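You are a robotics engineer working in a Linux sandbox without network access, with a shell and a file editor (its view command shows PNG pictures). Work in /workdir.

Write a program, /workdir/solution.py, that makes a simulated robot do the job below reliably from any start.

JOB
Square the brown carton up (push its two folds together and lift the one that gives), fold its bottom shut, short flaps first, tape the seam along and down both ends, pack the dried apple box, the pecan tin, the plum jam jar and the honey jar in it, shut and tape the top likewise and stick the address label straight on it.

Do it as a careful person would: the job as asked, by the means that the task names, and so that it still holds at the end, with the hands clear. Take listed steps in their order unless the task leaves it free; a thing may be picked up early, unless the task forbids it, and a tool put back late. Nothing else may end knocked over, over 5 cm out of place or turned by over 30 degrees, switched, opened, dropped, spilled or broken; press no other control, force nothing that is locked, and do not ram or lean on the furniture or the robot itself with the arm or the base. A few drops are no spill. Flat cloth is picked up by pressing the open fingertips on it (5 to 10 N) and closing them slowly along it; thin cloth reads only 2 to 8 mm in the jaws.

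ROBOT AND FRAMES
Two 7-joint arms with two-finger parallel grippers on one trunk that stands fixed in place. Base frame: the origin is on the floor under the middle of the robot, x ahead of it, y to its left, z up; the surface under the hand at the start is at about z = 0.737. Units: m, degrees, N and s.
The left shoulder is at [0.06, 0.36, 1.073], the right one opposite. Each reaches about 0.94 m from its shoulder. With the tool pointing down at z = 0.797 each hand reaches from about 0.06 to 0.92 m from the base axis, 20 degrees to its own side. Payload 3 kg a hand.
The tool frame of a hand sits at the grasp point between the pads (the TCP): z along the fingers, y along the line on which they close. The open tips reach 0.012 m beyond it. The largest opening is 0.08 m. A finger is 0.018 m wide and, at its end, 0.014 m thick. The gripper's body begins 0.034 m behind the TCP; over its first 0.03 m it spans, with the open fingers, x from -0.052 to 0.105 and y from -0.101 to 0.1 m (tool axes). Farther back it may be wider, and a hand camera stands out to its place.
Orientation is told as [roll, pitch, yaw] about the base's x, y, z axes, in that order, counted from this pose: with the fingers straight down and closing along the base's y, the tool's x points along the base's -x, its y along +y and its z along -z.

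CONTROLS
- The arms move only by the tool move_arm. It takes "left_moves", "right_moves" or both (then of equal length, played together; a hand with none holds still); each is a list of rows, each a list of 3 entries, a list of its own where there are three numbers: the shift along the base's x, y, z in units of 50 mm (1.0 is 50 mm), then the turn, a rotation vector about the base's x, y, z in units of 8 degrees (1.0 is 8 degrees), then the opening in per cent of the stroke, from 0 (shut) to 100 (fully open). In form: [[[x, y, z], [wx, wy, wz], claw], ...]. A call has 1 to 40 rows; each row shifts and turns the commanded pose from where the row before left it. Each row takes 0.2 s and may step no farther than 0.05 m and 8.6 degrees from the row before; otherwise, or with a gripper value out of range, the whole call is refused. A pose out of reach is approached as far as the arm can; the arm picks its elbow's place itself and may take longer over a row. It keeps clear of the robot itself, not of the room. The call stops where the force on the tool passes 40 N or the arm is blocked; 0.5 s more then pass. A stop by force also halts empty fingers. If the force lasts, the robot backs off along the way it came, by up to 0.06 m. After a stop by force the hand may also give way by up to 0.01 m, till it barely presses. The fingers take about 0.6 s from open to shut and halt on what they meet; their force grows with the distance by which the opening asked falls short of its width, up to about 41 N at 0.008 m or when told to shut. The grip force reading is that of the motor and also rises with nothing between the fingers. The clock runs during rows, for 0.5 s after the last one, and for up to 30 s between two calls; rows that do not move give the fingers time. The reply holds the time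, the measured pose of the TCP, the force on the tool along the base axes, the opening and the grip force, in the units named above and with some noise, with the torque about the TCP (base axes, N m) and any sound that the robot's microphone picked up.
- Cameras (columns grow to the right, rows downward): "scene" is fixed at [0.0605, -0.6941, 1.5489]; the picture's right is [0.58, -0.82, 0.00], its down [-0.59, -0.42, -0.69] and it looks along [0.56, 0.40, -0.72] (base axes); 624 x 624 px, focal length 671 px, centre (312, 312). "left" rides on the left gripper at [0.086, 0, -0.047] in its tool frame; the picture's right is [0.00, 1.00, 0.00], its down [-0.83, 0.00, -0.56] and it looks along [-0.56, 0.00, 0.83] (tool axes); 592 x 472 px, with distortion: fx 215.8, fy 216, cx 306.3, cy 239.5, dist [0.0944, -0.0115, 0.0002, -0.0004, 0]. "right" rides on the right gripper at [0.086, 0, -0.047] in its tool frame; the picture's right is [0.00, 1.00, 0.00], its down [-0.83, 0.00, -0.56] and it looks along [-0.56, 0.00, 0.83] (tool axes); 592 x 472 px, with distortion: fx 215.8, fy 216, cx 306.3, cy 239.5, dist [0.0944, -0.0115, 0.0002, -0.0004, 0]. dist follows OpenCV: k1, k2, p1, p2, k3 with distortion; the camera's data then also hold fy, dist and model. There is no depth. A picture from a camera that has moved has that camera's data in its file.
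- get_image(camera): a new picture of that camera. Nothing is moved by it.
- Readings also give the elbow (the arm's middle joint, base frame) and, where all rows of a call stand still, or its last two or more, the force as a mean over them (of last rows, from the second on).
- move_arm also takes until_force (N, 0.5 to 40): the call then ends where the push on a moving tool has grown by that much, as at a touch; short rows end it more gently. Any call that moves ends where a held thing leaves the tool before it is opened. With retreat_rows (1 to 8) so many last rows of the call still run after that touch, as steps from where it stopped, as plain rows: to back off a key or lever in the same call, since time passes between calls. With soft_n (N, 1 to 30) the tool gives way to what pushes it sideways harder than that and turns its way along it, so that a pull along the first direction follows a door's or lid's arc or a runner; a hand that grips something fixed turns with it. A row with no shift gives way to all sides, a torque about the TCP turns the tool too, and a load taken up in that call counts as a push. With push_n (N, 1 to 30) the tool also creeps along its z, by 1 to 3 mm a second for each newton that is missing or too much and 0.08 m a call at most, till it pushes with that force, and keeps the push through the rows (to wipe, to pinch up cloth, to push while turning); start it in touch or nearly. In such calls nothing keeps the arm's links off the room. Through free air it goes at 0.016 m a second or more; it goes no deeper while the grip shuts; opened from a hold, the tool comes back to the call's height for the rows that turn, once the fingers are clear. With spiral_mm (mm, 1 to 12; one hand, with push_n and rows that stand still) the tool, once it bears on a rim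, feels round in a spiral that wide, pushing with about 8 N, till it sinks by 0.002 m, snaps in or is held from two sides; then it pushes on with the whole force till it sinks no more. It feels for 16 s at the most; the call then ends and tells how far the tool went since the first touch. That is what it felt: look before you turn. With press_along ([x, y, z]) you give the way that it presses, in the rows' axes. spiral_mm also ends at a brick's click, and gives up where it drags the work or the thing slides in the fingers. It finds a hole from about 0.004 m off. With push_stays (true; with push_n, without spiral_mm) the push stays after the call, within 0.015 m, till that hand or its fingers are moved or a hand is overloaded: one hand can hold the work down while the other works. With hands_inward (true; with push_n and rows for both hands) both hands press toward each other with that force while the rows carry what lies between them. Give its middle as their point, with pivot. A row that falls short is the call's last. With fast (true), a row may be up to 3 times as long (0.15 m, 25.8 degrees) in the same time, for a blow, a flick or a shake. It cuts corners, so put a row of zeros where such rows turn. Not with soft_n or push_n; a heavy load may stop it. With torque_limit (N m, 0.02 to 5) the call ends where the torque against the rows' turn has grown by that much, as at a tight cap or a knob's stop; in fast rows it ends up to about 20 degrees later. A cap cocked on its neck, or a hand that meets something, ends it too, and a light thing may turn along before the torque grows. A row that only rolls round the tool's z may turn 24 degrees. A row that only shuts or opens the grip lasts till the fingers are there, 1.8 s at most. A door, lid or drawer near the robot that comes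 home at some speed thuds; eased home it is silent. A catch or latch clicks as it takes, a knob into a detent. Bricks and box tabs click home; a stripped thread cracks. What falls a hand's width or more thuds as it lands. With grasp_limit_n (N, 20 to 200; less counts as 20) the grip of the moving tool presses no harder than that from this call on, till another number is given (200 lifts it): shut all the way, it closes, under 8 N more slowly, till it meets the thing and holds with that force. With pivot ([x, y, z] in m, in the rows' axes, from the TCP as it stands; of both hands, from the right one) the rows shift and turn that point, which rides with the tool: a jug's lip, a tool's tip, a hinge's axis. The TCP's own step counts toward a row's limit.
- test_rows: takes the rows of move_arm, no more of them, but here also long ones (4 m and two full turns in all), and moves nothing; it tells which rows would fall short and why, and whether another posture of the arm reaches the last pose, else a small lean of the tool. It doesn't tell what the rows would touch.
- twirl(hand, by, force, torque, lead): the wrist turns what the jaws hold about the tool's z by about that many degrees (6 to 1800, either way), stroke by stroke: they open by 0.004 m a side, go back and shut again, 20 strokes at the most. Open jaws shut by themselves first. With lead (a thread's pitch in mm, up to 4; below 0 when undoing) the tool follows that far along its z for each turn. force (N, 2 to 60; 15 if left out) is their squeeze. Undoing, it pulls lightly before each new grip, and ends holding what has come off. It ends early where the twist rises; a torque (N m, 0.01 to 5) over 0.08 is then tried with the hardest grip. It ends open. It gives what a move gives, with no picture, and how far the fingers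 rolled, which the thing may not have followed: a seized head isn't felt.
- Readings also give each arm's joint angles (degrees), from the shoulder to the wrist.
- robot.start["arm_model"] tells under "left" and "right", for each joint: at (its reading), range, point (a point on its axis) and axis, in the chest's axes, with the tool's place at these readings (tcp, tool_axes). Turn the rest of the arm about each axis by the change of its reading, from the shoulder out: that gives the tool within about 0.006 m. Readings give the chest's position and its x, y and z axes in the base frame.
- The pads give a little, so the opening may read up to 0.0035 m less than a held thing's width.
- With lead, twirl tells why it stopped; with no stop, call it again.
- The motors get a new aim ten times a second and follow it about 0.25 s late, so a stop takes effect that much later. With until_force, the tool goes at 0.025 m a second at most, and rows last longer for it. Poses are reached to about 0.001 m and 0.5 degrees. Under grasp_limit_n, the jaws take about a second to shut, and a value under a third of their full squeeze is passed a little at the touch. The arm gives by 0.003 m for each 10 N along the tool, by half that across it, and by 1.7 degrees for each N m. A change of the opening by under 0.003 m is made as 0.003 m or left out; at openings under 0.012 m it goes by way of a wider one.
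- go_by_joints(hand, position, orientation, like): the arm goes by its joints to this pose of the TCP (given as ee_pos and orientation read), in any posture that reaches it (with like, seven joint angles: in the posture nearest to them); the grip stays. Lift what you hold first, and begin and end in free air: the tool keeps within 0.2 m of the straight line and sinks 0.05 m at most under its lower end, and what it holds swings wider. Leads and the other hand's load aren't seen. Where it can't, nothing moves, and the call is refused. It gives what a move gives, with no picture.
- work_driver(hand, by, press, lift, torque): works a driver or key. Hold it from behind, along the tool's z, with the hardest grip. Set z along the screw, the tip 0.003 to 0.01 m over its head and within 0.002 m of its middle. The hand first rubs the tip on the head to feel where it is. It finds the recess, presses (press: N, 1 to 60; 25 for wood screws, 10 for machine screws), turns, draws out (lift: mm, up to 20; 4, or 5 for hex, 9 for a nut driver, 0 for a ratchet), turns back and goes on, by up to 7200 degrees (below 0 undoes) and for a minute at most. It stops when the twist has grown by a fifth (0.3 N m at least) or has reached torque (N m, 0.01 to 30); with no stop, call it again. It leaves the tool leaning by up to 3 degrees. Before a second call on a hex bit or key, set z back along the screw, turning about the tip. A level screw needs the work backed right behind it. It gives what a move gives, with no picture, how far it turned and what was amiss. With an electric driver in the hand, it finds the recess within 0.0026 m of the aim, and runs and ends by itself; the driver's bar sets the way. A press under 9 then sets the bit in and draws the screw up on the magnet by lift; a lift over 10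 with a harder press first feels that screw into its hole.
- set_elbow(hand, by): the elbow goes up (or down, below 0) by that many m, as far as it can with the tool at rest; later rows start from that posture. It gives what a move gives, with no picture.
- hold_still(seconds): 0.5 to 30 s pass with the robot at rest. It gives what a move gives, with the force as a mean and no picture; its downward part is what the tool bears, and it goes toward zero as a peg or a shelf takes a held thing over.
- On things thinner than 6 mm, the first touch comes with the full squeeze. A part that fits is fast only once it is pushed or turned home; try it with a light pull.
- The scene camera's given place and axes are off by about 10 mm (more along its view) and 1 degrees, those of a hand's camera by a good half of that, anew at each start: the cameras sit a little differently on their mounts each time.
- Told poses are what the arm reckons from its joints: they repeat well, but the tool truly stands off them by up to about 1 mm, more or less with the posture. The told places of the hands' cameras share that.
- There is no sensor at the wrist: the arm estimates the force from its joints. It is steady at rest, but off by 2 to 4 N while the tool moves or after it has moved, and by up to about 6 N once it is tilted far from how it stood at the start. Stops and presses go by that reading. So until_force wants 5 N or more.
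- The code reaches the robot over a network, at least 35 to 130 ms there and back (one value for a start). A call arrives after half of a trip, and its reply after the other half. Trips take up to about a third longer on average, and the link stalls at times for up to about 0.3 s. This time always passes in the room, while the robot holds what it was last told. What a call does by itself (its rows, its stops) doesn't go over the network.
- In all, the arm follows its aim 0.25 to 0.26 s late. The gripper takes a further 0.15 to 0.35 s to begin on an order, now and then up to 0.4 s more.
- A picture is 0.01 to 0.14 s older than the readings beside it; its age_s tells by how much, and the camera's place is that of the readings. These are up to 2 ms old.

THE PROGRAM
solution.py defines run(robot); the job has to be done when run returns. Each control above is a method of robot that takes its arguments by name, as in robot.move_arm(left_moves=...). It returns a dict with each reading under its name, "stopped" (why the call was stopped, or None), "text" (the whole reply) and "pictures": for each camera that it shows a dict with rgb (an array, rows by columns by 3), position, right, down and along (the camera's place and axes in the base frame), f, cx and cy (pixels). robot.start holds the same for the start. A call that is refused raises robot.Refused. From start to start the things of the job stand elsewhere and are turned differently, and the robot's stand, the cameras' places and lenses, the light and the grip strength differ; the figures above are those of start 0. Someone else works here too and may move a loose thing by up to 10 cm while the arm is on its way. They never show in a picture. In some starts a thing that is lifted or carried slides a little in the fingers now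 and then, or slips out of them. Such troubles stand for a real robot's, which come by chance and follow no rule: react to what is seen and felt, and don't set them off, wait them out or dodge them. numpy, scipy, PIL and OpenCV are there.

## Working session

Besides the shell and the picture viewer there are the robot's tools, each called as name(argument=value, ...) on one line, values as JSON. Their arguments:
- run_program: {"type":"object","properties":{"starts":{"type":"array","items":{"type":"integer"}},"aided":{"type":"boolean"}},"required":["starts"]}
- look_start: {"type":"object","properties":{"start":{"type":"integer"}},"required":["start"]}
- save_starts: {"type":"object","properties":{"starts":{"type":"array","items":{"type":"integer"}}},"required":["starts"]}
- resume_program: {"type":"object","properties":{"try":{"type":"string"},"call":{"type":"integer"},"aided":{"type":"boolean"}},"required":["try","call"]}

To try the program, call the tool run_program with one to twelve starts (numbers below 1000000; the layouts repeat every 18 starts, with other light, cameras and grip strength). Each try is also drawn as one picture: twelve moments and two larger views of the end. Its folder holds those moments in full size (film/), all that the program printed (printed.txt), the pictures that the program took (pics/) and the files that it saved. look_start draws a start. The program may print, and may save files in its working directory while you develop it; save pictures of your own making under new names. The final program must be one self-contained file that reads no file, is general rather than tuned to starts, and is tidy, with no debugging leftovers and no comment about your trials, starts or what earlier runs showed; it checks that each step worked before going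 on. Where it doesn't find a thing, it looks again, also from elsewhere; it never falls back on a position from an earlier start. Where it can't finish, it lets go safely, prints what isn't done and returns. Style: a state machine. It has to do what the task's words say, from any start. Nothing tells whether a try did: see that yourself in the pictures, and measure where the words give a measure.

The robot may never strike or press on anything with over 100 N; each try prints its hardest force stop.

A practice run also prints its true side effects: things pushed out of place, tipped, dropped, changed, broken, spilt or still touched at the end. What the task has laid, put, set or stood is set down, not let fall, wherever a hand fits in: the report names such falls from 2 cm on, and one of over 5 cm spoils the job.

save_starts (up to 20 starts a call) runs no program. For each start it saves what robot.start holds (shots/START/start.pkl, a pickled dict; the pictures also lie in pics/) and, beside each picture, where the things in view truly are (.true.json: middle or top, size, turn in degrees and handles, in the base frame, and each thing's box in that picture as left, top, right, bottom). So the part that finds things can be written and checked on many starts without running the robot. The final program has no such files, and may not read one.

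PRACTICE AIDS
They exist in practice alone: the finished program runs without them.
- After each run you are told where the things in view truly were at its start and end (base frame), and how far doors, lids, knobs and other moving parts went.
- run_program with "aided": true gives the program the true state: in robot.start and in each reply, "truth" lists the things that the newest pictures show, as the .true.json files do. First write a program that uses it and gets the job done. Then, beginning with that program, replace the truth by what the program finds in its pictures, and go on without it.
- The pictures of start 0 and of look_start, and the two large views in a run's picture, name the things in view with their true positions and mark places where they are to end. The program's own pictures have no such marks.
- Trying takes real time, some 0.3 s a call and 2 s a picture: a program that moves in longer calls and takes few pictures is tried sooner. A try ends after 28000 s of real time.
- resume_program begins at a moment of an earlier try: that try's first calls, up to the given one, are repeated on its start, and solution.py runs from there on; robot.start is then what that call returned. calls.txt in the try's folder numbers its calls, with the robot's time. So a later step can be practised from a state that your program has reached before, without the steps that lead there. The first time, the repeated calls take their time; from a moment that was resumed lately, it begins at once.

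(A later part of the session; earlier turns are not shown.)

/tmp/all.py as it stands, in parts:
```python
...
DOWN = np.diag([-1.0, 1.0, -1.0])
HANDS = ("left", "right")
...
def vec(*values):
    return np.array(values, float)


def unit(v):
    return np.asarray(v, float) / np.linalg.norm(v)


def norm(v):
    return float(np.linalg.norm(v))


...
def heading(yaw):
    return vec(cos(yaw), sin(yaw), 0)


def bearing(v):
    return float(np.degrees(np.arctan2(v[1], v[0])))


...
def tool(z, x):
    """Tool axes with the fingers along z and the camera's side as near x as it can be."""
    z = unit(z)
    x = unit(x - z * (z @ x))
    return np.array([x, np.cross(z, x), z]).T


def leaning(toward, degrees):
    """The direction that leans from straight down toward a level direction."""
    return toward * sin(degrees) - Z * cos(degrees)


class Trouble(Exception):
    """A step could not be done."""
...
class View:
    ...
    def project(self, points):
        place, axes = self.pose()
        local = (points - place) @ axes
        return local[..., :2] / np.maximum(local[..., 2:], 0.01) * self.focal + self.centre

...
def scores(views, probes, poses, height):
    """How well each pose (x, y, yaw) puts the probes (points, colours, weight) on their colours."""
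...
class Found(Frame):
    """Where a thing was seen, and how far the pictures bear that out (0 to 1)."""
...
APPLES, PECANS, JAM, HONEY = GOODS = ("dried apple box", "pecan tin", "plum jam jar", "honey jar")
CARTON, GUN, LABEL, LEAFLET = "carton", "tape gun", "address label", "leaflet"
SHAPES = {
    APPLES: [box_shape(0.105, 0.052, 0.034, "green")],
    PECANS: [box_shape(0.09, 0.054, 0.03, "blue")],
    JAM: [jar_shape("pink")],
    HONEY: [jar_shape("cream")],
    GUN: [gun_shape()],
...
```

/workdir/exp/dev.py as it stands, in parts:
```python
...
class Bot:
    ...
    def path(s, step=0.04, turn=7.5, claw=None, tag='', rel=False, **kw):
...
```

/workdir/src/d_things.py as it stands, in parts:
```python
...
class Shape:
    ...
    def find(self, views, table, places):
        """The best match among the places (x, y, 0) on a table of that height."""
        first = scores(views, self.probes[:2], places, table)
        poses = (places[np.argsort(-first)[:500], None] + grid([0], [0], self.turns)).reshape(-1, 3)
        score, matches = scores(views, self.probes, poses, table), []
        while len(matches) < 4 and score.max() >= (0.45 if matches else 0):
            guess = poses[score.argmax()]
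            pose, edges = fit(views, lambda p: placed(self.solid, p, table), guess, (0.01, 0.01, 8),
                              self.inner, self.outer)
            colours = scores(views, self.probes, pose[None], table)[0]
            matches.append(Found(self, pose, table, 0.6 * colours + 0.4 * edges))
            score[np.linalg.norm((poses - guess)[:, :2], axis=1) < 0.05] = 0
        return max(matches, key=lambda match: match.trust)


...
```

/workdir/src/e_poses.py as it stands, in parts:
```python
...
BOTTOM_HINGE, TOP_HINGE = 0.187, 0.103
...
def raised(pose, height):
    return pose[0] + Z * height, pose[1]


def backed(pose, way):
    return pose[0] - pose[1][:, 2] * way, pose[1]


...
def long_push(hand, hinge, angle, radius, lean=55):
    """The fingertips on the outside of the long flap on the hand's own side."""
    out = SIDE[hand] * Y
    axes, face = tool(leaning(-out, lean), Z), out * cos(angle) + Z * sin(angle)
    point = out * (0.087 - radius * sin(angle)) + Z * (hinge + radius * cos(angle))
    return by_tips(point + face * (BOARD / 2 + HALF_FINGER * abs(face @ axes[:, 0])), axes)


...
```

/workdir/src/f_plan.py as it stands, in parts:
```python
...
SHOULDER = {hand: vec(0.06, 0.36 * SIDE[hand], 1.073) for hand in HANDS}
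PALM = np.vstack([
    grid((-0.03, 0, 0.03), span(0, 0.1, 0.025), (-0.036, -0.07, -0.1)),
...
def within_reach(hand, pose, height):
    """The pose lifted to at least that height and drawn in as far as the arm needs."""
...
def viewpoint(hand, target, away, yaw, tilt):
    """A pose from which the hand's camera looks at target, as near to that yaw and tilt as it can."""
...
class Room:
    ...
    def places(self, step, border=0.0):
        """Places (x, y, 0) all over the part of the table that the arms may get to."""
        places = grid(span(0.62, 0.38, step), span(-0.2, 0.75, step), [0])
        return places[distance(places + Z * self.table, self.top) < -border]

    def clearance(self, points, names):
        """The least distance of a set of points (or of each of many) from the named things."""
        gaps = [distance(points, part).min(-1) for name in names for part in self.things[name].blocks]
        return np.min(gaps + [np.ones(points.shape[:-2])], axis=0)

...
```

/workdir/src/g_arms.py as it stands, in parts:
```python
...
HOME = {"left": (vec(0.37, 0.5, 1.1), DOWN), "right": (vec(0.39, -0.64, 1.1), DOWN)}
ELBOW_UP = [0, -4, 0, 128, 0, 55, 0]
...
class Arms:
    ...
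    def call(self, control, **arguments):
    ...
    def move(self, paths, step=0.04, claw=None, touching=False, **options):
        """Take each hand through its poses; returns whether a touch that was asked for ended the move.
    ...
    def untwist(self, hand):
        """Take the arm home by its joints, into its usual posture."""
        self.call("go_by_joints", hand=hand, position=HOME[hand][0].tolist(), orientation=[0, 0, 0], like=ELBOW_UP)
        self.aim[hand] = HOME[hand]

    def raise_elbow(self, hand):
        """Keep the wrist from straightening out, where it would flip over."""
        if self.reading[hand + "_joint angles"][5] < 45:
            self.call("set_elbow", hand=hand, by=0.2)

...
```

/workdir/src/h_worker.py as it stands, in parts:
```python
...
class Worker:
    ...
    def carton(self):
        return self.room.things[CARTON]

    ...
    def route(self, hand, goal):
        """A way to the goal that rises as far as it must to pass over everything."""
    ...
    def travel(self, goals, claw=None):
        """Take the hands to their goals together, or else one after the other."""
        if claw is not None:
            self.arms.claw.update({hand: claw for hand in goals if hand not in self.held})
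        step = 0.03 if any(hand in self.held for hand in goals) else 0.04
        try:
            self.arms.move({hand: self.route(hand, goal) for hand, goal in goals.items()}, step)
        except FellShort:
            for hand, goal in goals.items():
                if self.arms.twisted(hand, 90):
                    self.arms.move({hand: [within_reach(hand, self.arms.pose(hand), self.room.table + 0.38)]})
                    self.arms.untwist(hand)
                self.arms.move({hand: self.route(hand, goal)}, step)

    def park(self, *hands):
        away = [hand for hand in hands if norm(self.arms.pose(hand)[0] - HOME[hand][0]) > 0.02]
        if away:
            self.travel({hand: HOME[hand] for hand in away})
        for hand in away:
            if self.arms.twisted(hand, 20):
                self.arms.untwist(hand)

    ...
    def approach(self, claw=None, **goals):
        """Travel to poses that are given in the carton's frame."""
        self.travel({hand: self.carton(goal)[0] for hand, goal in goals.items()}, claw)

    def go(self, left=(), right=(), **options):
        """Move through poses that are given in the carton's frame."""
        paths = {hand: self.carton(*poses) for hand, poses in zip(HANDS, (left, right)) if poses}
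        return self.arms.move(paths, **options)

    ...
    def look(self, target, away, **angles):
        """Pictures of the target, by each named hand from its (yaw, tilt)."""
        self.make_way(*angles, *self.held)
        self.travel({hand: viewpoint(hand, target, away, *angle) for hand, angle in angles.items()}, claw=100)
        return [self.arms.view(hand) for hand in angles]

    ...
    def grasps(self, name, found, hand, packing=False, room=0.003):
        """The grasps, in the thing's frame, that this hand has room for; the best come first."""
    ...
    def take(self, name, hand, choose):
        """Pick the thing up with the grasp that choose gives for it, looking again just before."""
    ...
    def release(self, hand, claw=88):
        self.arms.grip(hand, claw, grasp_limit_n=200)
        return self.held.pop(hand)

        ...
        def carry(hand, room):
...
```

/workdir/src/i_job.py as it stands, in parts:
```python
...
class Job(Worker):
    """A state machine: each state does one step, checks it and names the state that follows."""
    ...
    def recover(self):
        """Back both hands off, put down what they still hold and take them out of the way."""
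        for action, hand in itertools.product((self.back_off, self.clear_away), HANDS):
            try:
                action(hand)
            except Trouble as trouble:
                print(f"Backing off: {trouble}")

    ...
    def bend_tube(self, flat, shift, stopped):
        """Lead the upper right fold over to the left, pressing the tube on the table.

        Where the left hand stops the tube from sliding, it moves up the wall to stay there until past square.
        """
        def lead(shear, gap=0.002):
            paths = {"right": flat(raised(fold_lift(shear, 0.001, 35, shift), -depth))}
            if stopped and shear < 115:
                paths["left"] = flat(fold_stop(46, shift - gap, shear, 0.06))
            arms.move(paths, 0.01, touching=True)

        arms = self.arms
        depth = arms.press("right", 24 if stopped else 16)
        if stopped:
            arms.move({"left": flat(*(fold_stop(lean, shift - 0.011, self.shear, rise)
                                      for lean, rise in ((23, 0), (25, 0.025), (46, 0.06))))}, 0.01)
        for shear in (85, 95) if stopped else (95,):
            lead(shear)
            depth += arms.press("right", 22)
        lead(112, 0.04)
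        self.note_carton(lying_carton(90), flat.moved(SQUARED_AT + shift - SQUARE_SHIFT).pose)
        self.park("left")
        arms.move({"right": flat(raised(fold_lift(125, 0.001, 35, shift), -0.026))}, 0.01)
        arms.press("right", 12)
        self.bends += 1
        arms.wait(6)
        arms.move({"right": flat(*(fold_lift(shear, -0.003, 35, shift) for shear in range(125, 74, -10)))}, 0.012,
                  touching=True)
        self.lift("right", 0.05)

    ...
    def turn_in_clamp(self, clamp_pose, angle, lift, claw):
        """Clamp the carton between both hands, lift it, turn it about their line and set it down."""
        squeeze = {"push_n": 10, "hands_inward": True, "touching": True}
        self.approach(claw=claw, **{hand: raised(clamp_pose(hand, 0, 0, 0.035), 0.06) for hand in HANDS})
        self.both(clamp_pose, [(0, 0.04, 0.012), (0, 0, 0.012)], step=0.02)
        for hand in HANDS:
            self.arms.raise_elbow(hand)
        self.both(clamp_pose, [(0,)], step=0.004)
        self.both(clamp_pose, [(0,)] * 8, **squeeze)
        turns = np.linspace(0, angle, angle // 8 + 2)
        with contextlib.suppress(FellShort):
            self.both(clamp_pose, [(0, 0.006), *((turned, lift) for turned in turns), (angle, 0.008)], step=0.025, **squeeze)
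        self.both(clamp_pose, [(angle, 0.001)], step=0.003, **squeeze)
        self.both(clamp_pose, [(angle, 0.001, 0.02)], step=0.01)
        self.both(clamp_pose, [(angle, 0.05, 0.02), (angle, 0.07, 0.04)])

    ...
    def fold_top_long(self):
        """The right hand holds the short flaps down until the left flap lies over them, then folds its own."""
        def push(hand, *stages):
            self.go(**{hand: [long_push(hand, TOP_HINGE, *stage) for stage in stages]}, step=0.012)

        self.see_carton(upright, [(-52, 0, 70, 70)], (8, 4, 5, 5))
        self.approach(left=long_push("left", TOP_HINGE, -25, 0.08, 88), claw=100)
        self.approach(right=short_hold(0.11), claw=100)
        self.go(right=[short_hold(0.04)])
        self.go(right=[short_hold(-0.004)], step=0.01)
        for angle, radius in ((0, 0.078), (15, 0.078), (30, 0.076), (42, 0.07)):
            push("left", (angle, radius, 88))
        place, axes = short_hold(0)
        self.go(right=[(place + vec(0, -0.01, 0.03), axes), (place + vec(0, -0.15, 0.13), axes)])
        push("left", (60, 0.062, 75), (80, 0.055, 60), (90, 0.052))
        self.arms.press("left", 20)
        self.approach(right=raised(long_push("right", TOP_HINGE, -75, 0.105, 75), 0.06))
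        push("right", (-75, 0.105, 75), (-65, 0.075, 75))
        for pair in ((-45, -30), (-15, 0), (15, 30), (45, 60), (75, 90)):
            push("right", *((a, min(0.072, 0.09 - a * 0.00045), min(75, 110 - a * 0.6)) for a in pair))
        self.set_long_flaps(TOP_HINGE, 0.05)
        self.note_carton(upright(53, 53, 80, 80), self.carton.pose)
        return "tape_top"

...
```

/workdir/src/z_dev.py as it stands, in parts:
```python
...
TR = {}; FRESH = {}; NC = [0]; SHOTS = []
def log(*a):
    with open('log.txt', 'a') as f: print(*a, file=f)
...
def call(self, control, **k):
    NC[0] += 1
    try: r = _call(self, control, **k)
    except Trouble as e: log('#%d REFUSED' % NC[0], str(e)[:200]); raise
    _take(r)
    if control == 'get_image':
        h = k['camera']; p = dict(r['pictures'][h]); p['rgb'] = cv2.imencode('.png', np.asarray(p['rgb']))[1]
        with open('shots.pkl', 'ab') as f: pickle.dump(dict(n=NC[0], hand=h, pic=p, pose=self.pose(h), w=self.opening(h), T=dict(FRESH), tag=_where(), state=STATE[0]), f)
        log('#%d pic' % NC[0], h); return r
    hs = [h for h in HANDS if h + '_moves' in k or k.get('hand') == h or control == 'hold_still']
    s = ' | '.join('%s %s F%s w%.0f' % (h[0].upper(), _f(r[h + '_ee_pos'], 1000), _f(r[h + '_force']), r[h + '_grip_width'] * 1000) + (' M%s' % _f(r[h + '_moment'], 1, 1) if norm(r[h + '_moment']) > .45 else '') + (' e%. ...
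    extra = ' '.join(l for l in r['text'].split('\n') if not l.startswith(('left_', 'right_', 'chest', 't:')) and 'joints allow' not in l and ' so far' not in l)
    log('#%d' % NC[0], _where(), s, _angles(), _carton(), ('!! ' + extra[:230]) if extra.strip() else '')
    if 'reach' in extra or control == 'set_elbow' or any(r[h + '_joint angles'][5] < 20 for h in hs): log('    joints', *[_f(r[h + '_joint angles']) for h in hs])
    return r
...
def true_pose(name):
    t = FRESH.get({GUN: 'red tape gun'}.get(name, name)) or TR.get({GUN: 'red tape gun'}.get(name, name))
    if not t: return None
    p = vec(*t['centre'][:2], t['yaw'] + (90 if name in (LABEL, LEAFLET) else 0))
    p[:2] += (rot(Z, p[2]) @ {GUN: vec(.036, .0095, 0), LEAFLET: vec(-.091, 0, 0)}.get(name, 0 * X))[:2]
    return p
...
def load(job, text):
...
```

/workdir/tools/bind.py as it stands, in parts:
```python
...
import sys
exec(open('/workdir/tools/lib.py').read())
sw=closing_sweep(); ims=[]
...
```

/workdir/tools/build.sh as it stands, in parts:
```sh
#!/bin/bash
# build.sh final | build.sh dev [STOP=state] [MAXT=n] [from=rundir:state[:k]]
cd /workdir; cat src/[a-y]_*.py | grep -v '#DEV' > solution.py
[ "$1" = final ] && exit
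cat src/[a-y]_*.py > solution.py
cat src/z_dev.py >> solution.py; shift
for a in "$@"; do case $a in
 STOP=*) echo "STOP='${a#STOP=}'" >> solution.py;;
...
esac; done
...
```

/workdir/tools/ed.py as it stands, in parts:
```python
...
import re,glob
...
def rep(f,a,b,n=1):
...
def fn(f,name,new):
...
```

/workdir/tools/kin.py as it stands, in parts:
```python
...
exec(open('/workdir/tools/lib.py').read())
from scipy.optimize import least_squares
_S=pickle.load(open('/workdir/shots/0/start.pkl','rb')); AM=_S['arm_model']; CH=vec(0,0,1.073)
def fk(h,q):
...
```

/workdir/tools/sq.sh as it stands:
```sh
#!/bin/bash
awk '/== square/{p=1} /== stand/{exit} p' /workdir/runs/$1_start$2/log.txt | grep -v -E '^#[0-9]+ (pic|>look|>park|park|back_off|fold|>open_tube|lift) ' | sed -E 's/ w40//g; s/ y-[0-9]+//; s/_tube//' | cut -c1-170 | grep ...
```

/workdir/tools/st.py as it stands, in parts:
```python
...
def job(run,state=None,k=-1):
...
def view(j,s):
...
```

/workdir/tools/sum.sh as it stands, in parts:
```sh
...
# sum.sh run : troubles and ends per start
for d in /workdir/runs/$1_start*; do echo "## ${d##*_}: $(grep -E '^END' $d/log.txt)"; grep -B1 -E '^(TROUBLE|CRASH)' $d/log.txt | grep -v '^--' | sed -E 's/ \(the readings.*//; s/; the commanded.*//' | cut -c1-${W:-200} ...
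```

```bash
cd /workdir && grep -H 'left the tool' runs/*/log.txt | grep -v TROUBLE | sed -E 's/runs\///; s/\/log.txt//; s/ lw.*!!//' | cut -c1-170; echo; ls -d runs/*/ | wc -l; for d in runs/*/; do n=$(grep -c -E '^#[0-9]+ take .* w(2[0-9]|4[89]|5[0-9]) ' $d/log.txt 2>/dev/null); [ "${n:-0}" -gt 0 ] && echo -n "$(basename $d):$((n/2)) "; done
```

```text
031_start0:#56  R 512,4,987 o0,-8,54 F0.6,-1.2,-1.0 w30.0 e306/36 heard: thud stopped in row 6 (right hand): the held thing left the tool; the commanded pose is now the m
033_start0:#2  L 679,162,834 o0,0,-87 F0.5,0.0,1.1 w48.7 e0/0 stopped in row 4 (left hand): the held thing left the tool; the commanded pose is now the measured one btf=-
059_start0:#61 >put L 689,100,887 F-0,-1,0 w4 e163 stopped in row 5 (left hand): the held thing left the tool; the commanded pose is now the measured one
059_start0:#202 >put R 525,-610,796 F-1,-2,-1 w0  c600,-216,874 y6 t90 !! stopped in row 36 (right hand): the held thing left the tool; the commanded pose is now the meas
063_start22:#56 >put L 580,178,895 F-3,-2,-0 w46 e295 heard: thud stopped in row 6 (left hand): the held thing left the tool; the commanded pose is now the measured one
068_start1003:#39 take L 523,58,813 F-1,-0,-0 w40 stopped in row 4 (left hand): the held thing left the tool; the commanded pose is now the measured one
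068_start1063:#292 >approach R 613,-92,982 F1,1,0 w37 e214 heard: thud stopped in row 17 (right hand): the held thing left the tool; the commanded pose is now the measure

114
046_start7:1 047_start0:0 047_start7:1 048_start0:0 048_start15:0 048_start7:1 049_start15:8 049_start3:2 050_start3:1 051_start3:1 052_start3:7 053_start3:1 054_start3:1 055_start3:1 057_start3:1 058_start3:1 059_start0:3 059_start1:3 059_start14:1 059_start15:5 059_start17:1 059_start6:1 060_start1:3 060_start14:2 060_start17:1 060_start6:1 062_start14:2 062_start17:2 062_start6:1 063_start19:5 063_start20:2 063_start22:4 063_start23:13 063_start24:1 063_start27:5 063_start32:5 063_start35:2 068_start1003:11 068_start1007:8 068_start1012:14 068_start1014:2 068_start1017:5 068_start1023:8 068_start1040:3 068_start1063:14 068_start1070:11 068_start1072:10 # NOTES (dev only)
```

```bash
cd /workdir && cat tools/st.py tools/lib.py | head -70; cat > /tmp/a.py <<'E'
import pickle,numpy as np
def shots(r):
    out=[]
    try: f=open('/workdir/runs/%s/shots.pkl'%r,'rb')
    except: return out
    while True:
        try: out.append(pickle.load(f))
        except EOFError: return out
for r,n in (('059_start0',61),('059_start0',202),('063_start22',56),('068_start1003',39),('068_start1063',292)):
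    S=shots(r); b={};a={}
    for s in S:
        for k,t in s['T'].items():
            if 'carton' in k: continue
            if s['n']<n: b[k]=t
            elif k not in a: a[k]=t
    for k in a:
        if k in b and 'centre' in a[k] and np.linalg.norm(np.array(a[k]['centre'])-b[k]['centre'])>.002: print(r,n,k,b[k]['centre'],b[k]['yaw'],'->',a[k]['centre'],a[k]['yaw'],a[k]['tilt'])
E
python3 /tmp/a.py; grep -A6 'left the tool' runs/031_start0/log.txt | cut -c1-250 | tail -6
```

```text
"""offline access to a dev run: job(run,state,k), shots(run), view(job,shot), plan(job, extra point sets)"""
import glob,pickle,os,sys
_src=''.join(open(f).read() for f in sorted(glob.glob('/workdir/src/[a-z]_*.py')))
open('/tmp/all.py','w').write(_src)
exec(compile(_src,'/tmp/all.py','exec'))
def log(*a): print(*a)
class _R:
    start=pickle.load(open('/workdir/shots/0/start.pkl','rb')); Refused=KeyError
def job(run,state=None,k=-1):
    L=[l.split() for l in open('/workdir/runs/%s/states.txt'%run)]
    L=[l for l in L if state in (None,l[1])]
    j=Job(_R()); load(j,L[k][2]); return j
def shots(run):
    out={}
    with open('/workdir/runs/%s/shots.pkl'%run,'rb') as f:
        while True:
            try: s=pickle.load(f)
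            except EOFError: return out
            s['pic']['rgb']=cv2.imdecode(s['pic']['rgb'],1); out[s['n']]=s
def view(j,s):
    FRESH.clear(); FRESH.update(s['T']); TR.update(s['T'])
    return View(j.arms.cameras[s['hand']],s['pic'],s['pose'],s['w'])
def draw(v,solids=(),pts=None,masks=None):
    im=np.ascontiguousarray(np.clip(v.rgb,0,255).astype(np.uint8))
    if masks: im[v.mask(masks)]=(255,0,255)
    for so in solids:
        for part in so:
            P=np.round(v.project(part)*16).astype(np.int32)
            for r in P: cv2.polylines(im,[r],True,(0,255,0),1,cv2.LINE_AA,4)
            if part.shape[1]==4:
                for a,b in zip(*P): cv2.line(im,tuple(map(int,a)),tuple(map(int,b)),(0,255,0),1,cv2.LINE_AA,4)
    if pts is not None:
        for p in v.project(pts): cv2.circle(im,(int(p[0]),int(p[1])),1,(255,0,0),-1)
    return im
def sheet(ims,cols=3,scale=1.0,out='/workdir/view/m.png'):
    h,w=max(i.shape[0] for i in ims),max(i.shape[1] for i in ims)
    ims=[np.pad(i,((0,h-i.shape[0]),(0,w-i.shape[1]),(0,0))) for i in ims]
    ims+= [ims[0]*0]*(-len(ims)%cols)
    m=np.vstack([np.hstack(ims[i:i+cols]) for i in range(0,len(ims),cols)])
    cv2.imwrite(out,cv2.resize(m,None,fx=scale,fy=scale,interpolation=cv2.INTER_AREA if scale<1 else cv2.INTER_CUBIC)[...,::-1])
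def plan(j,*sets):
    im=np.full((450,700,3),255,np.uint8)
    px=lambda p:np.stack([250-p[...,1]*500,(1.15-p[...,0])*500],-1).astype(np.int32)
    cv2.polylines(im,[px(j.room.top[0])],True,(0,0,0))
    for s,c in zip(sets,((255,0,0),(0,160,0),(0,0,255))):
        for p,q in zip(px(s),s):
            if q[2]-j.room.table<.08: cv2.circle(im,tuple(map(int,p)),1,c,-1)
    for n,f in j.room.things.items():
        for b in f.blocks: cv2.polylines(im,[cv2.convexHull(px(b.reshape(-1,3)))],True,(0,0,0))
        cv2.putText(im,n[:5],tuple(map(int,px(f.origin))),0,.4,(0,0,0))
    return im
def dump(job): return ''
import pickle,glob,time,os
for _f in sorted(glob.glob('/workdir/src/[a-y]_*.py')): exec(compile(open(_f).read(),_f,'exec'))
np.set_printoptions(precision=2,suppress=True,linewidth=200)
def survey(i):
    d=pickle.load(open(f'/workdir/data/s{i}.pkl','rb')); cams={h:Camera() for h in HANDS}
    for s in d['shots']: s['view']=View(cams[s['hand']],s['pic'],(s['pos'],s['R']),s['w'])
    d['cams']=cams; return d
PAL=dict(table=(90,150,170),card=(170,130,70),orange=(255,120,0),yellow=(255,255,0),red=(255,0,0),green=(0,200,0),blue=(0,0,255),white=(255,255,255))
def classes(v):
    im=np.full(v.rgb.shape,110,np.uint8); im[v.colours['dark']]=40; im[~v.valid]=0
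    for k,c in PAL.items():
        if k in v.colours: im[v.colours[k]]=c
    return im
def overlay(v,solids,im=None,col=(255,0,255)):
    im=np.clip(v.rgb,0,255).astype(np.uint8) if im is None else im
    for s in solids:
        for p in outline(v,s,3.0)[1]: im[int(round(p[1])),int(round(p[0]))]=col
    return im
059_start0 61 plum jam jar [0.661, 0.063, 0.766] 106.0 -> [0.632, 0.091, 0.766] 104.0 0
063_start22 56 dried apple box [0.564, 0.147, 0.762] -101.0 -> [0.592, 0.147, 0.762] -89.0 0
068_start1063 292 dried apple box [0.62, 0.021, 0.755] -86.0 -> [0.618, -0.082, 0.755] -142.0 0
#57  R 588,-258,803 o-0,-7,90 F-0.7,3.7,10.2 w0.0 e4/1 
#58  R 589,-259,798 o-1,-5,90 F-4.4,1.0,28.4 w0.0 e10/3 
#59 grip R 590,-259,798 o-1,-5,90 F-0.8,0.1,26.7 w67.8 
#60  R 582,-257,975 o0,-9,90 F1.5,-2.0,-1.5 w67.8 e14/4 
#61 pic scene  bbf=90 btf=-56 lbf=89 ltf=1 lw=89 rbf=89 rw=89 carton:[0.644, -0.534, 0.79] y-176 t90 jar:[0.529, 0.145, 0.763] y155 t90 jar:[0.661, 0.063, 0.766] y106 t0
carton [ 0.6385 -0.4475  0.    ] -176.0
```

```bash
cd /workdir
cat > /tmp/e.py <<'E'
import sys; sys.path.insert(0,'/workdir/tools')
from ed import *
fn('g','moment','')
fn('g','untwist','''
    def by_joints(self, hand, pose, posture):
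        angles = Rotation.from_matrix(pose[1] @ DOWN).as_euler("xyz", degrees=True)
        self.call("go_by_joints", hand=hand, position=pose[0].tolist(), orientation=angles.tolist(), like=posture)
        self.aim[hand] = pose
''')
fn('g','raise_elbow','''
    def raise_elbows(self, hands):
        """Bring elbows that have swung aside back up, away from the trunk and the table."""
        for hand in hands:
            arm = backed(self.pose(hand), WRIST)[0] - SHOULDER[hand]
            if abs(heading(bearing(arm) + 90) @ (self.reading[hand + "_elbow"] - SHOULDER[hand])) > 0.1:
                self.call("set_elbow", hand=hand, by=0.3)
''')
rep('h','''        try:
            self.arms.move({hand: self.route(hand, goal) for hand, goal in goals.items()}, step)
''','''        self.arms.raise_elbows(goals)
        try:
            self.arms.move({hand: self.route(hand, goal) for hand, goal in goals.items()}, step)
''')
rep('h','''                    self.arms.untwist(hand)
                self.arms.move({hand: self.route(hand, goal)}, step)
''','''                    self.arms.by_joints(hand, HOME[hand], ELBOW_UP)
                self.arms.raise_elbows(goals)
                self.arms.move({hand: self.route(hand, goal)}, step)
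        self.arms.raise_elbows(goals)
''')
rep('h','''                self.arms.untwist(hand)
''','''                self.arms.by_joints(hand, HOME[hand], ELBOW_UP)
''')
rep('h','''    def go(self, left=(), right=(), **options):''','''    def reach_across(self, pose):
        """Bring the left hand near a level pose at the carton, in the posture that keeps its wrist off the table."""
        pose = within_reach("left", backed(self.carton(pose)[0], 0.1), self.room.table + 0.25)
        self.park(*HANDS)
        with contextlib.suppress(Trouble):
            self.arms.by_joints("left", pose, [40, 25, 0, 110, 120, 55, float(90 * pose[1][2, 0] - 65)])

    def go(self, left=(), right=(), **options):''')
rep('h','''        self.travel({hand: viewpoint(hand, target, away, *angle) for hand, angle in angles.items()}, claw=100)
''','''        with contextlib.suppress(FellShort):
            self.travel({hand: viewpoint(hand, target, away, *angle) for hand, angle in angles.items()}, claw=100)
''')
rep('i','''        self.approach(claw=claw, **{hand: raised(clamp_pose(hand, 0, 0, 0.035), 0.06) for hand in HANDS})
''','''        self.reach_across(clamp_pose("left", 0))
        self.approach(claw=claw, **{hand: raised(clamp_pose(hand, 0, 0, 0.035), 0.06) for hand in HANDS})
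''')
rep('i','''        for hand in HANDS:
            self.arms.raise_elbow(hand)
''','''        self.arms.raise_elbows(HANDS)
''')
rep('i','''        self.approach(left=long_push("left", TOP_HINGE, -25, 0.08, 88), claw=100)
''','''        ready = long_push("left", TOP_HINGE, -25, 0.08, 88)
        self.reach_across(ready)
        self.approach(left=ready, claw=100)
''')
rep('f','0.207','WRIST',0)
rep('f','''PALM = np.vstack([''','''WRIST = 0.207
PALM = np.vstack([''')
rep('a','''from scipy.optimize import least_squares
''','')
rep('z',"""or any(r[h + '_joint angles'][5] < 20 for h in hs)""","""or control == 'go_by_joints' or any(r[h + '_joint angles'][5] < -5 or r[h + '_elbow'][2] < 1.15 for h in hs)""")
E
python3 /tmp/e.py; grep -n "\.ground(\|\.moment(" src/*.py | head; tools/sq.sh 068 1070 | tail -32; tools/sq.sh 068 1040 | grep -B8 TROUBLE | grep -v joints
```

```text
    joints 12,39,26,121,-33,25,-23 13,18,-23,144,-26,18,-78
    joints 16,18,-22,145,-27,19,-74
    joints 16,17,-23,145,-28,18,-73
    joints 10,41,28,121,-32,18,-25 35,7,-32,144,-50,43,-49
#114 open L 489,-46,764 F-1,11,-3 | R 510,-388,905 F2,-8,8 M0.4,0.1,-0.4 lw61 c496,-178,749 t1 
    joints 7,43,31,122,-32,13,-27 36,4,-30,143,-49,46,-49
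#115 open L 489,-45,764 F-2,8,-1 | R 509,-364,917 F2,-6,8 lw71 c496,-179,750 t2 
    joints 4,44,32,123,-32,8,-29 38,3,-28,142,-46,50,-49
#116 open L 489,-44,764 F-0,8,-2 M-0.5,0.1,0.1 | R 507,-343,924 F3,-10,8 lw78 c496,-179,750 t2 
    joints 1,46,34,124,-32,4,-31 39,2,-27,142,-44,52,-48
#117 bend R 507,-343,923 F1,-12,19 e4 lw78 c496,-179,751 t2 
#118 bend R 507,-343,923 F0,-12,23 e5 lw78 c496,-179,751 t2 
#119 bend L 488,-44,811 F-1,4,-1 lw72 c495,-163,747 t0 
    joints -20,57,49,130,-37,-8,-41
#120 bend L 489,-40,812 F-2,14,-0 | R 506,-320,924 F0,-10,12 lw82 c496,-170,747 t0 
    joints -21,57,49,130,-37,-8,-41 40,3,-25,141,-43,53,-47
#121 bend R 506,-320,924 F-4,-12,25 e5 lw82 c496,-170,747 t0 
#122 bend L 487,-34,811 F-1,2,-1 | R 503,-289,918 F-0,-3,4 lw98 c496,-180,747 t0 
    joints -22,57,50,131,-38,-8,-42 42,4,-22,139,-40,54,-45
#123 bend R 503,-288,918 F-5,-4,16 M0.4,0.1,-0.2 e4 lw98 c496,-180,747 t0 
#124 bend R 503,-287,918 F-4,-4,22 M0.5,0.2,-0.3 e6 lw98 c496,-180,747 t0 
#125 bend L 483,20,806 F-2,2,0 e4 | R 500,-238,903 F-1,2,12 M0.4,0.3,-0.2 e5 lw116 c496,-180,747 t0 
    joints -32,57,51,137,-42,-7,-45 44,9,-19,136,-36,56,-43
#128 bend R 499,-210,871 F0,-3,4 M0.7,-0.1,-0.3 lw132 c496,-185,747 t0 
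#129 bend R 499,-210,869 F-1,-1,4 M0.5,-0.1,-0.2 lw133 c496,-185,747 t0 
#130 bend R 499,-210,866 F-0,1,4 M0.5,-0.0,-0.2 lw134 c496,-186,747 t0 
#131 bend R 500,-210,864 F0,1,5 lw135 c496,-186,747 t0 
#132 bend R 500,-210,864 F0,0,11 M0.5,0.1,-0.2 lw135 c496,-186,747 t0 
#133 bend L 370,500,1100 F-1,-0,-0 | R 500,-210,864 F0,0,11 M0.5,0.1,-0.2 lw135 c496,-186,747 t0 
#134 bend R 508,-351,925 F-0,0,1 lw93 c496,-185,747 t0 
== square @135 t260 real238
   see carton 0.497,-0.179,-86.335 [93.1] trust 0.59 err 1,1 yaw -0.3 | lw93
#81 open L 488,-234,755 F0,22,-0 | R 495,-575,898 F1,-14,20 e3 lw62  
#82 open L 487,-234,754 F2,18,-1 | R 495,-553,908 F-2,-13,22 lw71  
#83 open L 488,-233,755 F1,17,-1 M-1.0,0.1,-0.1 | R 494,-532,915 F3,-13,19 lw79  
#84 bend R 494,-532,915 F1,-14,24 lw79  
#85 bend L 484,-236,804 F0,2,0 e8 lw77  !! stopped in row 7 (right hand): the force on the tool passed its limit at 40 N (the readings are from after the stop); the comma
TROUBLE square stopped in row 7 (right hand): the force on the tool passed its limit at 40 N (the readings are from after the stop); the commanded pose is now the measure
```

```bash
cd /workdir && for d in runs/068_*; do echo "## $d"; grep -v joints $d/log.txt | grep -E 'open_tube|bend_tube' | grep -v '>open' | awk '/open_tube L/{o=$0; p=""; n=0} /bend_tube R/{if(n==0)p=$0} /bend_tube L/{if(n==0){print o; print p; print $0}; n++}' | sed -E 's/ w40//g; s/_tube//; s/ y-[0-9]+//; s/ M[-0-9.,]+//g; s/\(right hand.*//' | cut -c1-130; done
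```

```text
## runs/068_start1003
#92 open L 567,-122,754 F-1,17,-2 | R 588,-422,915 F-2,-14,17 lw79  
#93 bend R 589,-422,915 F-4,-15,24 e3 lw79  
#94 bend L 566,-125,803 F3,-0,-2 e6 lw78  
## runs/068_start1007
#85 open L 440,-130,758 F0,16,-1 | R 433,-428,917 F2,-11,18 lw80 c436,-265,746 t3 
#86 bend R 433,-428,917 F2,-12,25 lw80 c436,-265,746 t3 
#87 bend L 439,-132,805 F-3,2,-1 e6 lw75 c436,-256,740 t0 
## runs/068_start1012
#100 open L 584,10,756 F-3,14,-3 | R 671,-277,915 F5,-9,16 lw79 c624,-119,743 t2 
#101 bend R 671,-277,915 F4,-10,21 e3 lw79 c624,-119,743 t2 
#102 bend L 583,9,803 F1,-0,-1 e5 lw78 c624,-119,738 t0 
## runs/068_start1014
#69 open L 428,-121,751 F-8,18,-1 | R 506,-408,910 F5,-12,18 lw80 c464,-250,738 t3 
#70 bend R 507,-409,909 F3,-14,24 lw80 c464,-250,738 t3 
#71 bend L 426,-122,796 F-2,0,-2 e5 lw78 c464,-250,732 t0 
## runs/068_start1017
## runs/068_start1023
#141 open L 650,-140,761 F4,11,-2 | R 578,-432,920 F-6,-11,19 lw79  
#142 bend R 578,-432,919 F-8,-11,23 lw79  
#143 bend L 645,-142,806 F-0,-1,-1 e6 lw78  
## runs/068_start1040
#83 open L 488,-233,755 F1,17,-1 | R 494,-532,915 F3,-13,19 lw79  
#84 bend R 494,-532,915 F1,-14,24 lw79  
#85 bend L 484,-236,804 F0,2,0 e8 lw77  !! stopped in row 7 
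#103 open L 485,-232,755 F0,13,-2 | R 494,-532,914 F1,-12,12 lw79 c490,-368,742 t2 
#105 bend R 494,-532,914 F-1,-14,21 lw79 c490,-368,742 t2 
#106 bend L 484,-234,803 F-0,1,-0 e5 lw75 c489,-357,737 t0 
## runs/068_start1063
#87 open L 579,-208,758 F0,12,-1 | R 623,-504,917 F3,-11,17 lw79 c599,-341,746 t3 
#88 bend R 624,-505,917 F2,-12,21 e3 lw79 c599,-341,746 t3 
#89 bend L 577,-209,806 F1,-0,0 e5 lw77 c598,-341,740 t0 
## runs/068_start1070
#95 open L 488,-44,764 F-1,11,-2 | R 507,-344,924 F1,-11,17 lw78 c496,-179,752 t3 
#96 bend R 507,-344,924 F-1,-13,26 lw79 c496,-179,752 t3 
#97 bend L 488,-38,766 F-2,4,0 e45 lw75 c495,-172,748 t0 !! stopped in row 4 
#116 open L 489,-44,764 F-0,8,-2 | R 507,-343,924 F3,-10,8 lw78 c496,-179,750 t2 
#118 bend R 507,-343,923 F0,-12,23 e5 lw78 c496,-179,751 t2 
#119 bend L 488,-44,811 F-1,4,-1 lw72 c495,-163,747 t0 
## runs/068_start1072
#75 open L 478,-80,751 F-4,17,-2 | R 497,-380,911 F1,-10,19 lw79  
#76 bend R 497,-380,911 F1,-11,25 lw79  
#77 bend L 474,-84,798 F-1,-1,1 e8 lw77  
```

```bash
cd /workdir && cat > /tmp/e.py <<'E'
import sys; sys.path.insert(0,'/workdir/tools')
from ed import *
rep('i','24 if stopped else 16','22 if stopped else 16')
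fn('c','ground','')
E
python3 /tmp/e.py; cat > /tmp/a.py <<'E'
exec(open('/workdir/tools/st.py').read())
import collections
R=collections.defaultdict(list)
for d in sorted(glob.glob('/workdir/runs/068_*')):
    r=os.path.basename(d); j=job(r); S=shots(r)
    for n,s in S.items():
        if s['state']=='survey' and n<4: continue
        v=view(j,s)
        for name in (*GOODS,GUN,LABEL):
            key={GUN:'red tape gun'}.get(name,name); t=s['T'].get(key)
            if not t or abs(t['foot_top_z'][0]-j.room.table-(.075 if name==LABEL else 0))>.003: continue
            p=true_pose(name); sh=SHAPES[name][0]; c=vec(*t['centre'])-v.pose()[0]
            px=v.project(vec(*t['centre']))
            if norm(c)>.5 or unit(c)[2]>-.75 or not (40<px[0]<550 and 40<px[1]<400): continue
            R[name].append([scores([v],[(a,b,1)],p[None],j.room.table)[0] for a,b,w in sh.probes])
for k,a in R.items(): print(k,len(a),(np.percentile(a,[0,3,10,50],axis=0).T*100).astype(int).tolist())
E
python3 /tmp/a.py
```

```text
plum jam jar 146 [[0, 0, 64, 100], [71, 100, 100, 100], [10, 71, 100, 100]]
honey jar 177 [[0, 0, 20, 100], [14, 75, 100, 100], [28, 42, 80, 100]]
pecan tin 123 [[0, 18, 60, 80], [50, 53, 77, 94], [64, 76, 92, 100]]
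dried apple box 99 [[40, 49, 59, 85], [66, 78, 88, 100], [71, 84, 92, 100]]
address label 133 [[35, 71, 90, 100], [57, 64, 80, 90]]
tape gun 43 [[100, 100, 100, 100], [80, 80, 80, 100], [0, 42, 100, 100]]
```

```bash
cd /workdir && cat > exp/drop.py <<'E'

def lay_out(self):
    A = self.arms; T = self.room.table
    self.reserved = np.zeros((0, 3))
    for name, ang in ((JAM, 90), (HONEY, 145), (APPLES, 80), (PECANS, 80)):
        try:
            f = self.room.things[name]
            def choose(found):
                G = self.grasps(name, found, "left")
                if name == HONEY: G = sorted(G, key=lambda g: g[1][2, 0] + 0.3 * (found.axes @ g[1])[0, 0] * -1)
                if not G: raise Trouble('none')
                return G[0]
            self.park("right")
            g = self.take(name, "left", choose)
            P = self.room.places(0.02, 0.08) + Z * (T + .002)
            P = P[(P[:, 0] < .66) & (P[:, 1] > -.15) & (P[:, 1] < .4)]
            p = P[self.room.clearance(P[:, None], self.room.things).argmax()]
            lean0 = np.degrees(np.arcsin(g[1][2, 0]))
            if 'jar' in name: pose = (p + Z * .06, tool(leaning(X, min(ang + lean0, 88)), Z))
            else: pose = (p + Z * .085, tool(leaning(X, ang), Y))
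            if name == HONEY: pose = (p + Z * .16, tool(leaning(X, 108), Z))
            log('drop', name, p, lean0)
            self.travel({"left": raised(pose, .05)}); A.move({"left": [pose]}, .01, until_force=12)
            self.release("left", 100); A.move({"left": [raised(backed(pose, .08), .05), raised(backed(pose, .08), .15)]})
            self.look(p, .35, left=(-20, 12))
            t = TR[name]; log('now', name, t['centre'], t['yaw'], t['tilt'], t.get('size'))
            self.room.things[name] = Found(f.shape, [*t['centre'][:2], t['yaw']], T, 1)
        except Trouble as e:
            log('TR', e); self.recover()
    for name in GOODS:
        for away, a in ((.4, (-50, 12)), (.2, (0, 30))): self.look(self.room.things[name].origin, away, left=a)
    self.look(vec(.58, 0, T), .42, right=(60, 18))
    raise SystemExit
Job.lay_out = lay_out
E
cat > /tmp/e.py <<'E'
import sys; sys.path.insert(0,'/workdir/tools')
from ed import *
rep('d','''            colours = scores(views, self.probes, pose[None], table)[0]
            matches.append(Found(self, pose, table, 0.6 * colours + 0.4 * edges))
''','''            met = [scores(views, [probe], pose[None], table)[0] for probe in self.probes]
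            weakest = min(share / probe[2] for share, probe in zip(met, self.probes) if probe[2] > 0.25)
            matches.append(Found(self, pose, table, (0.6 * sum(met) + 0.4 * edges) * min(1, 0.7 + weakest)))
''')
E
python3 /tmp/e.py; tools/build.sh dev +exp/drop.py
```

```text
(no output)
```

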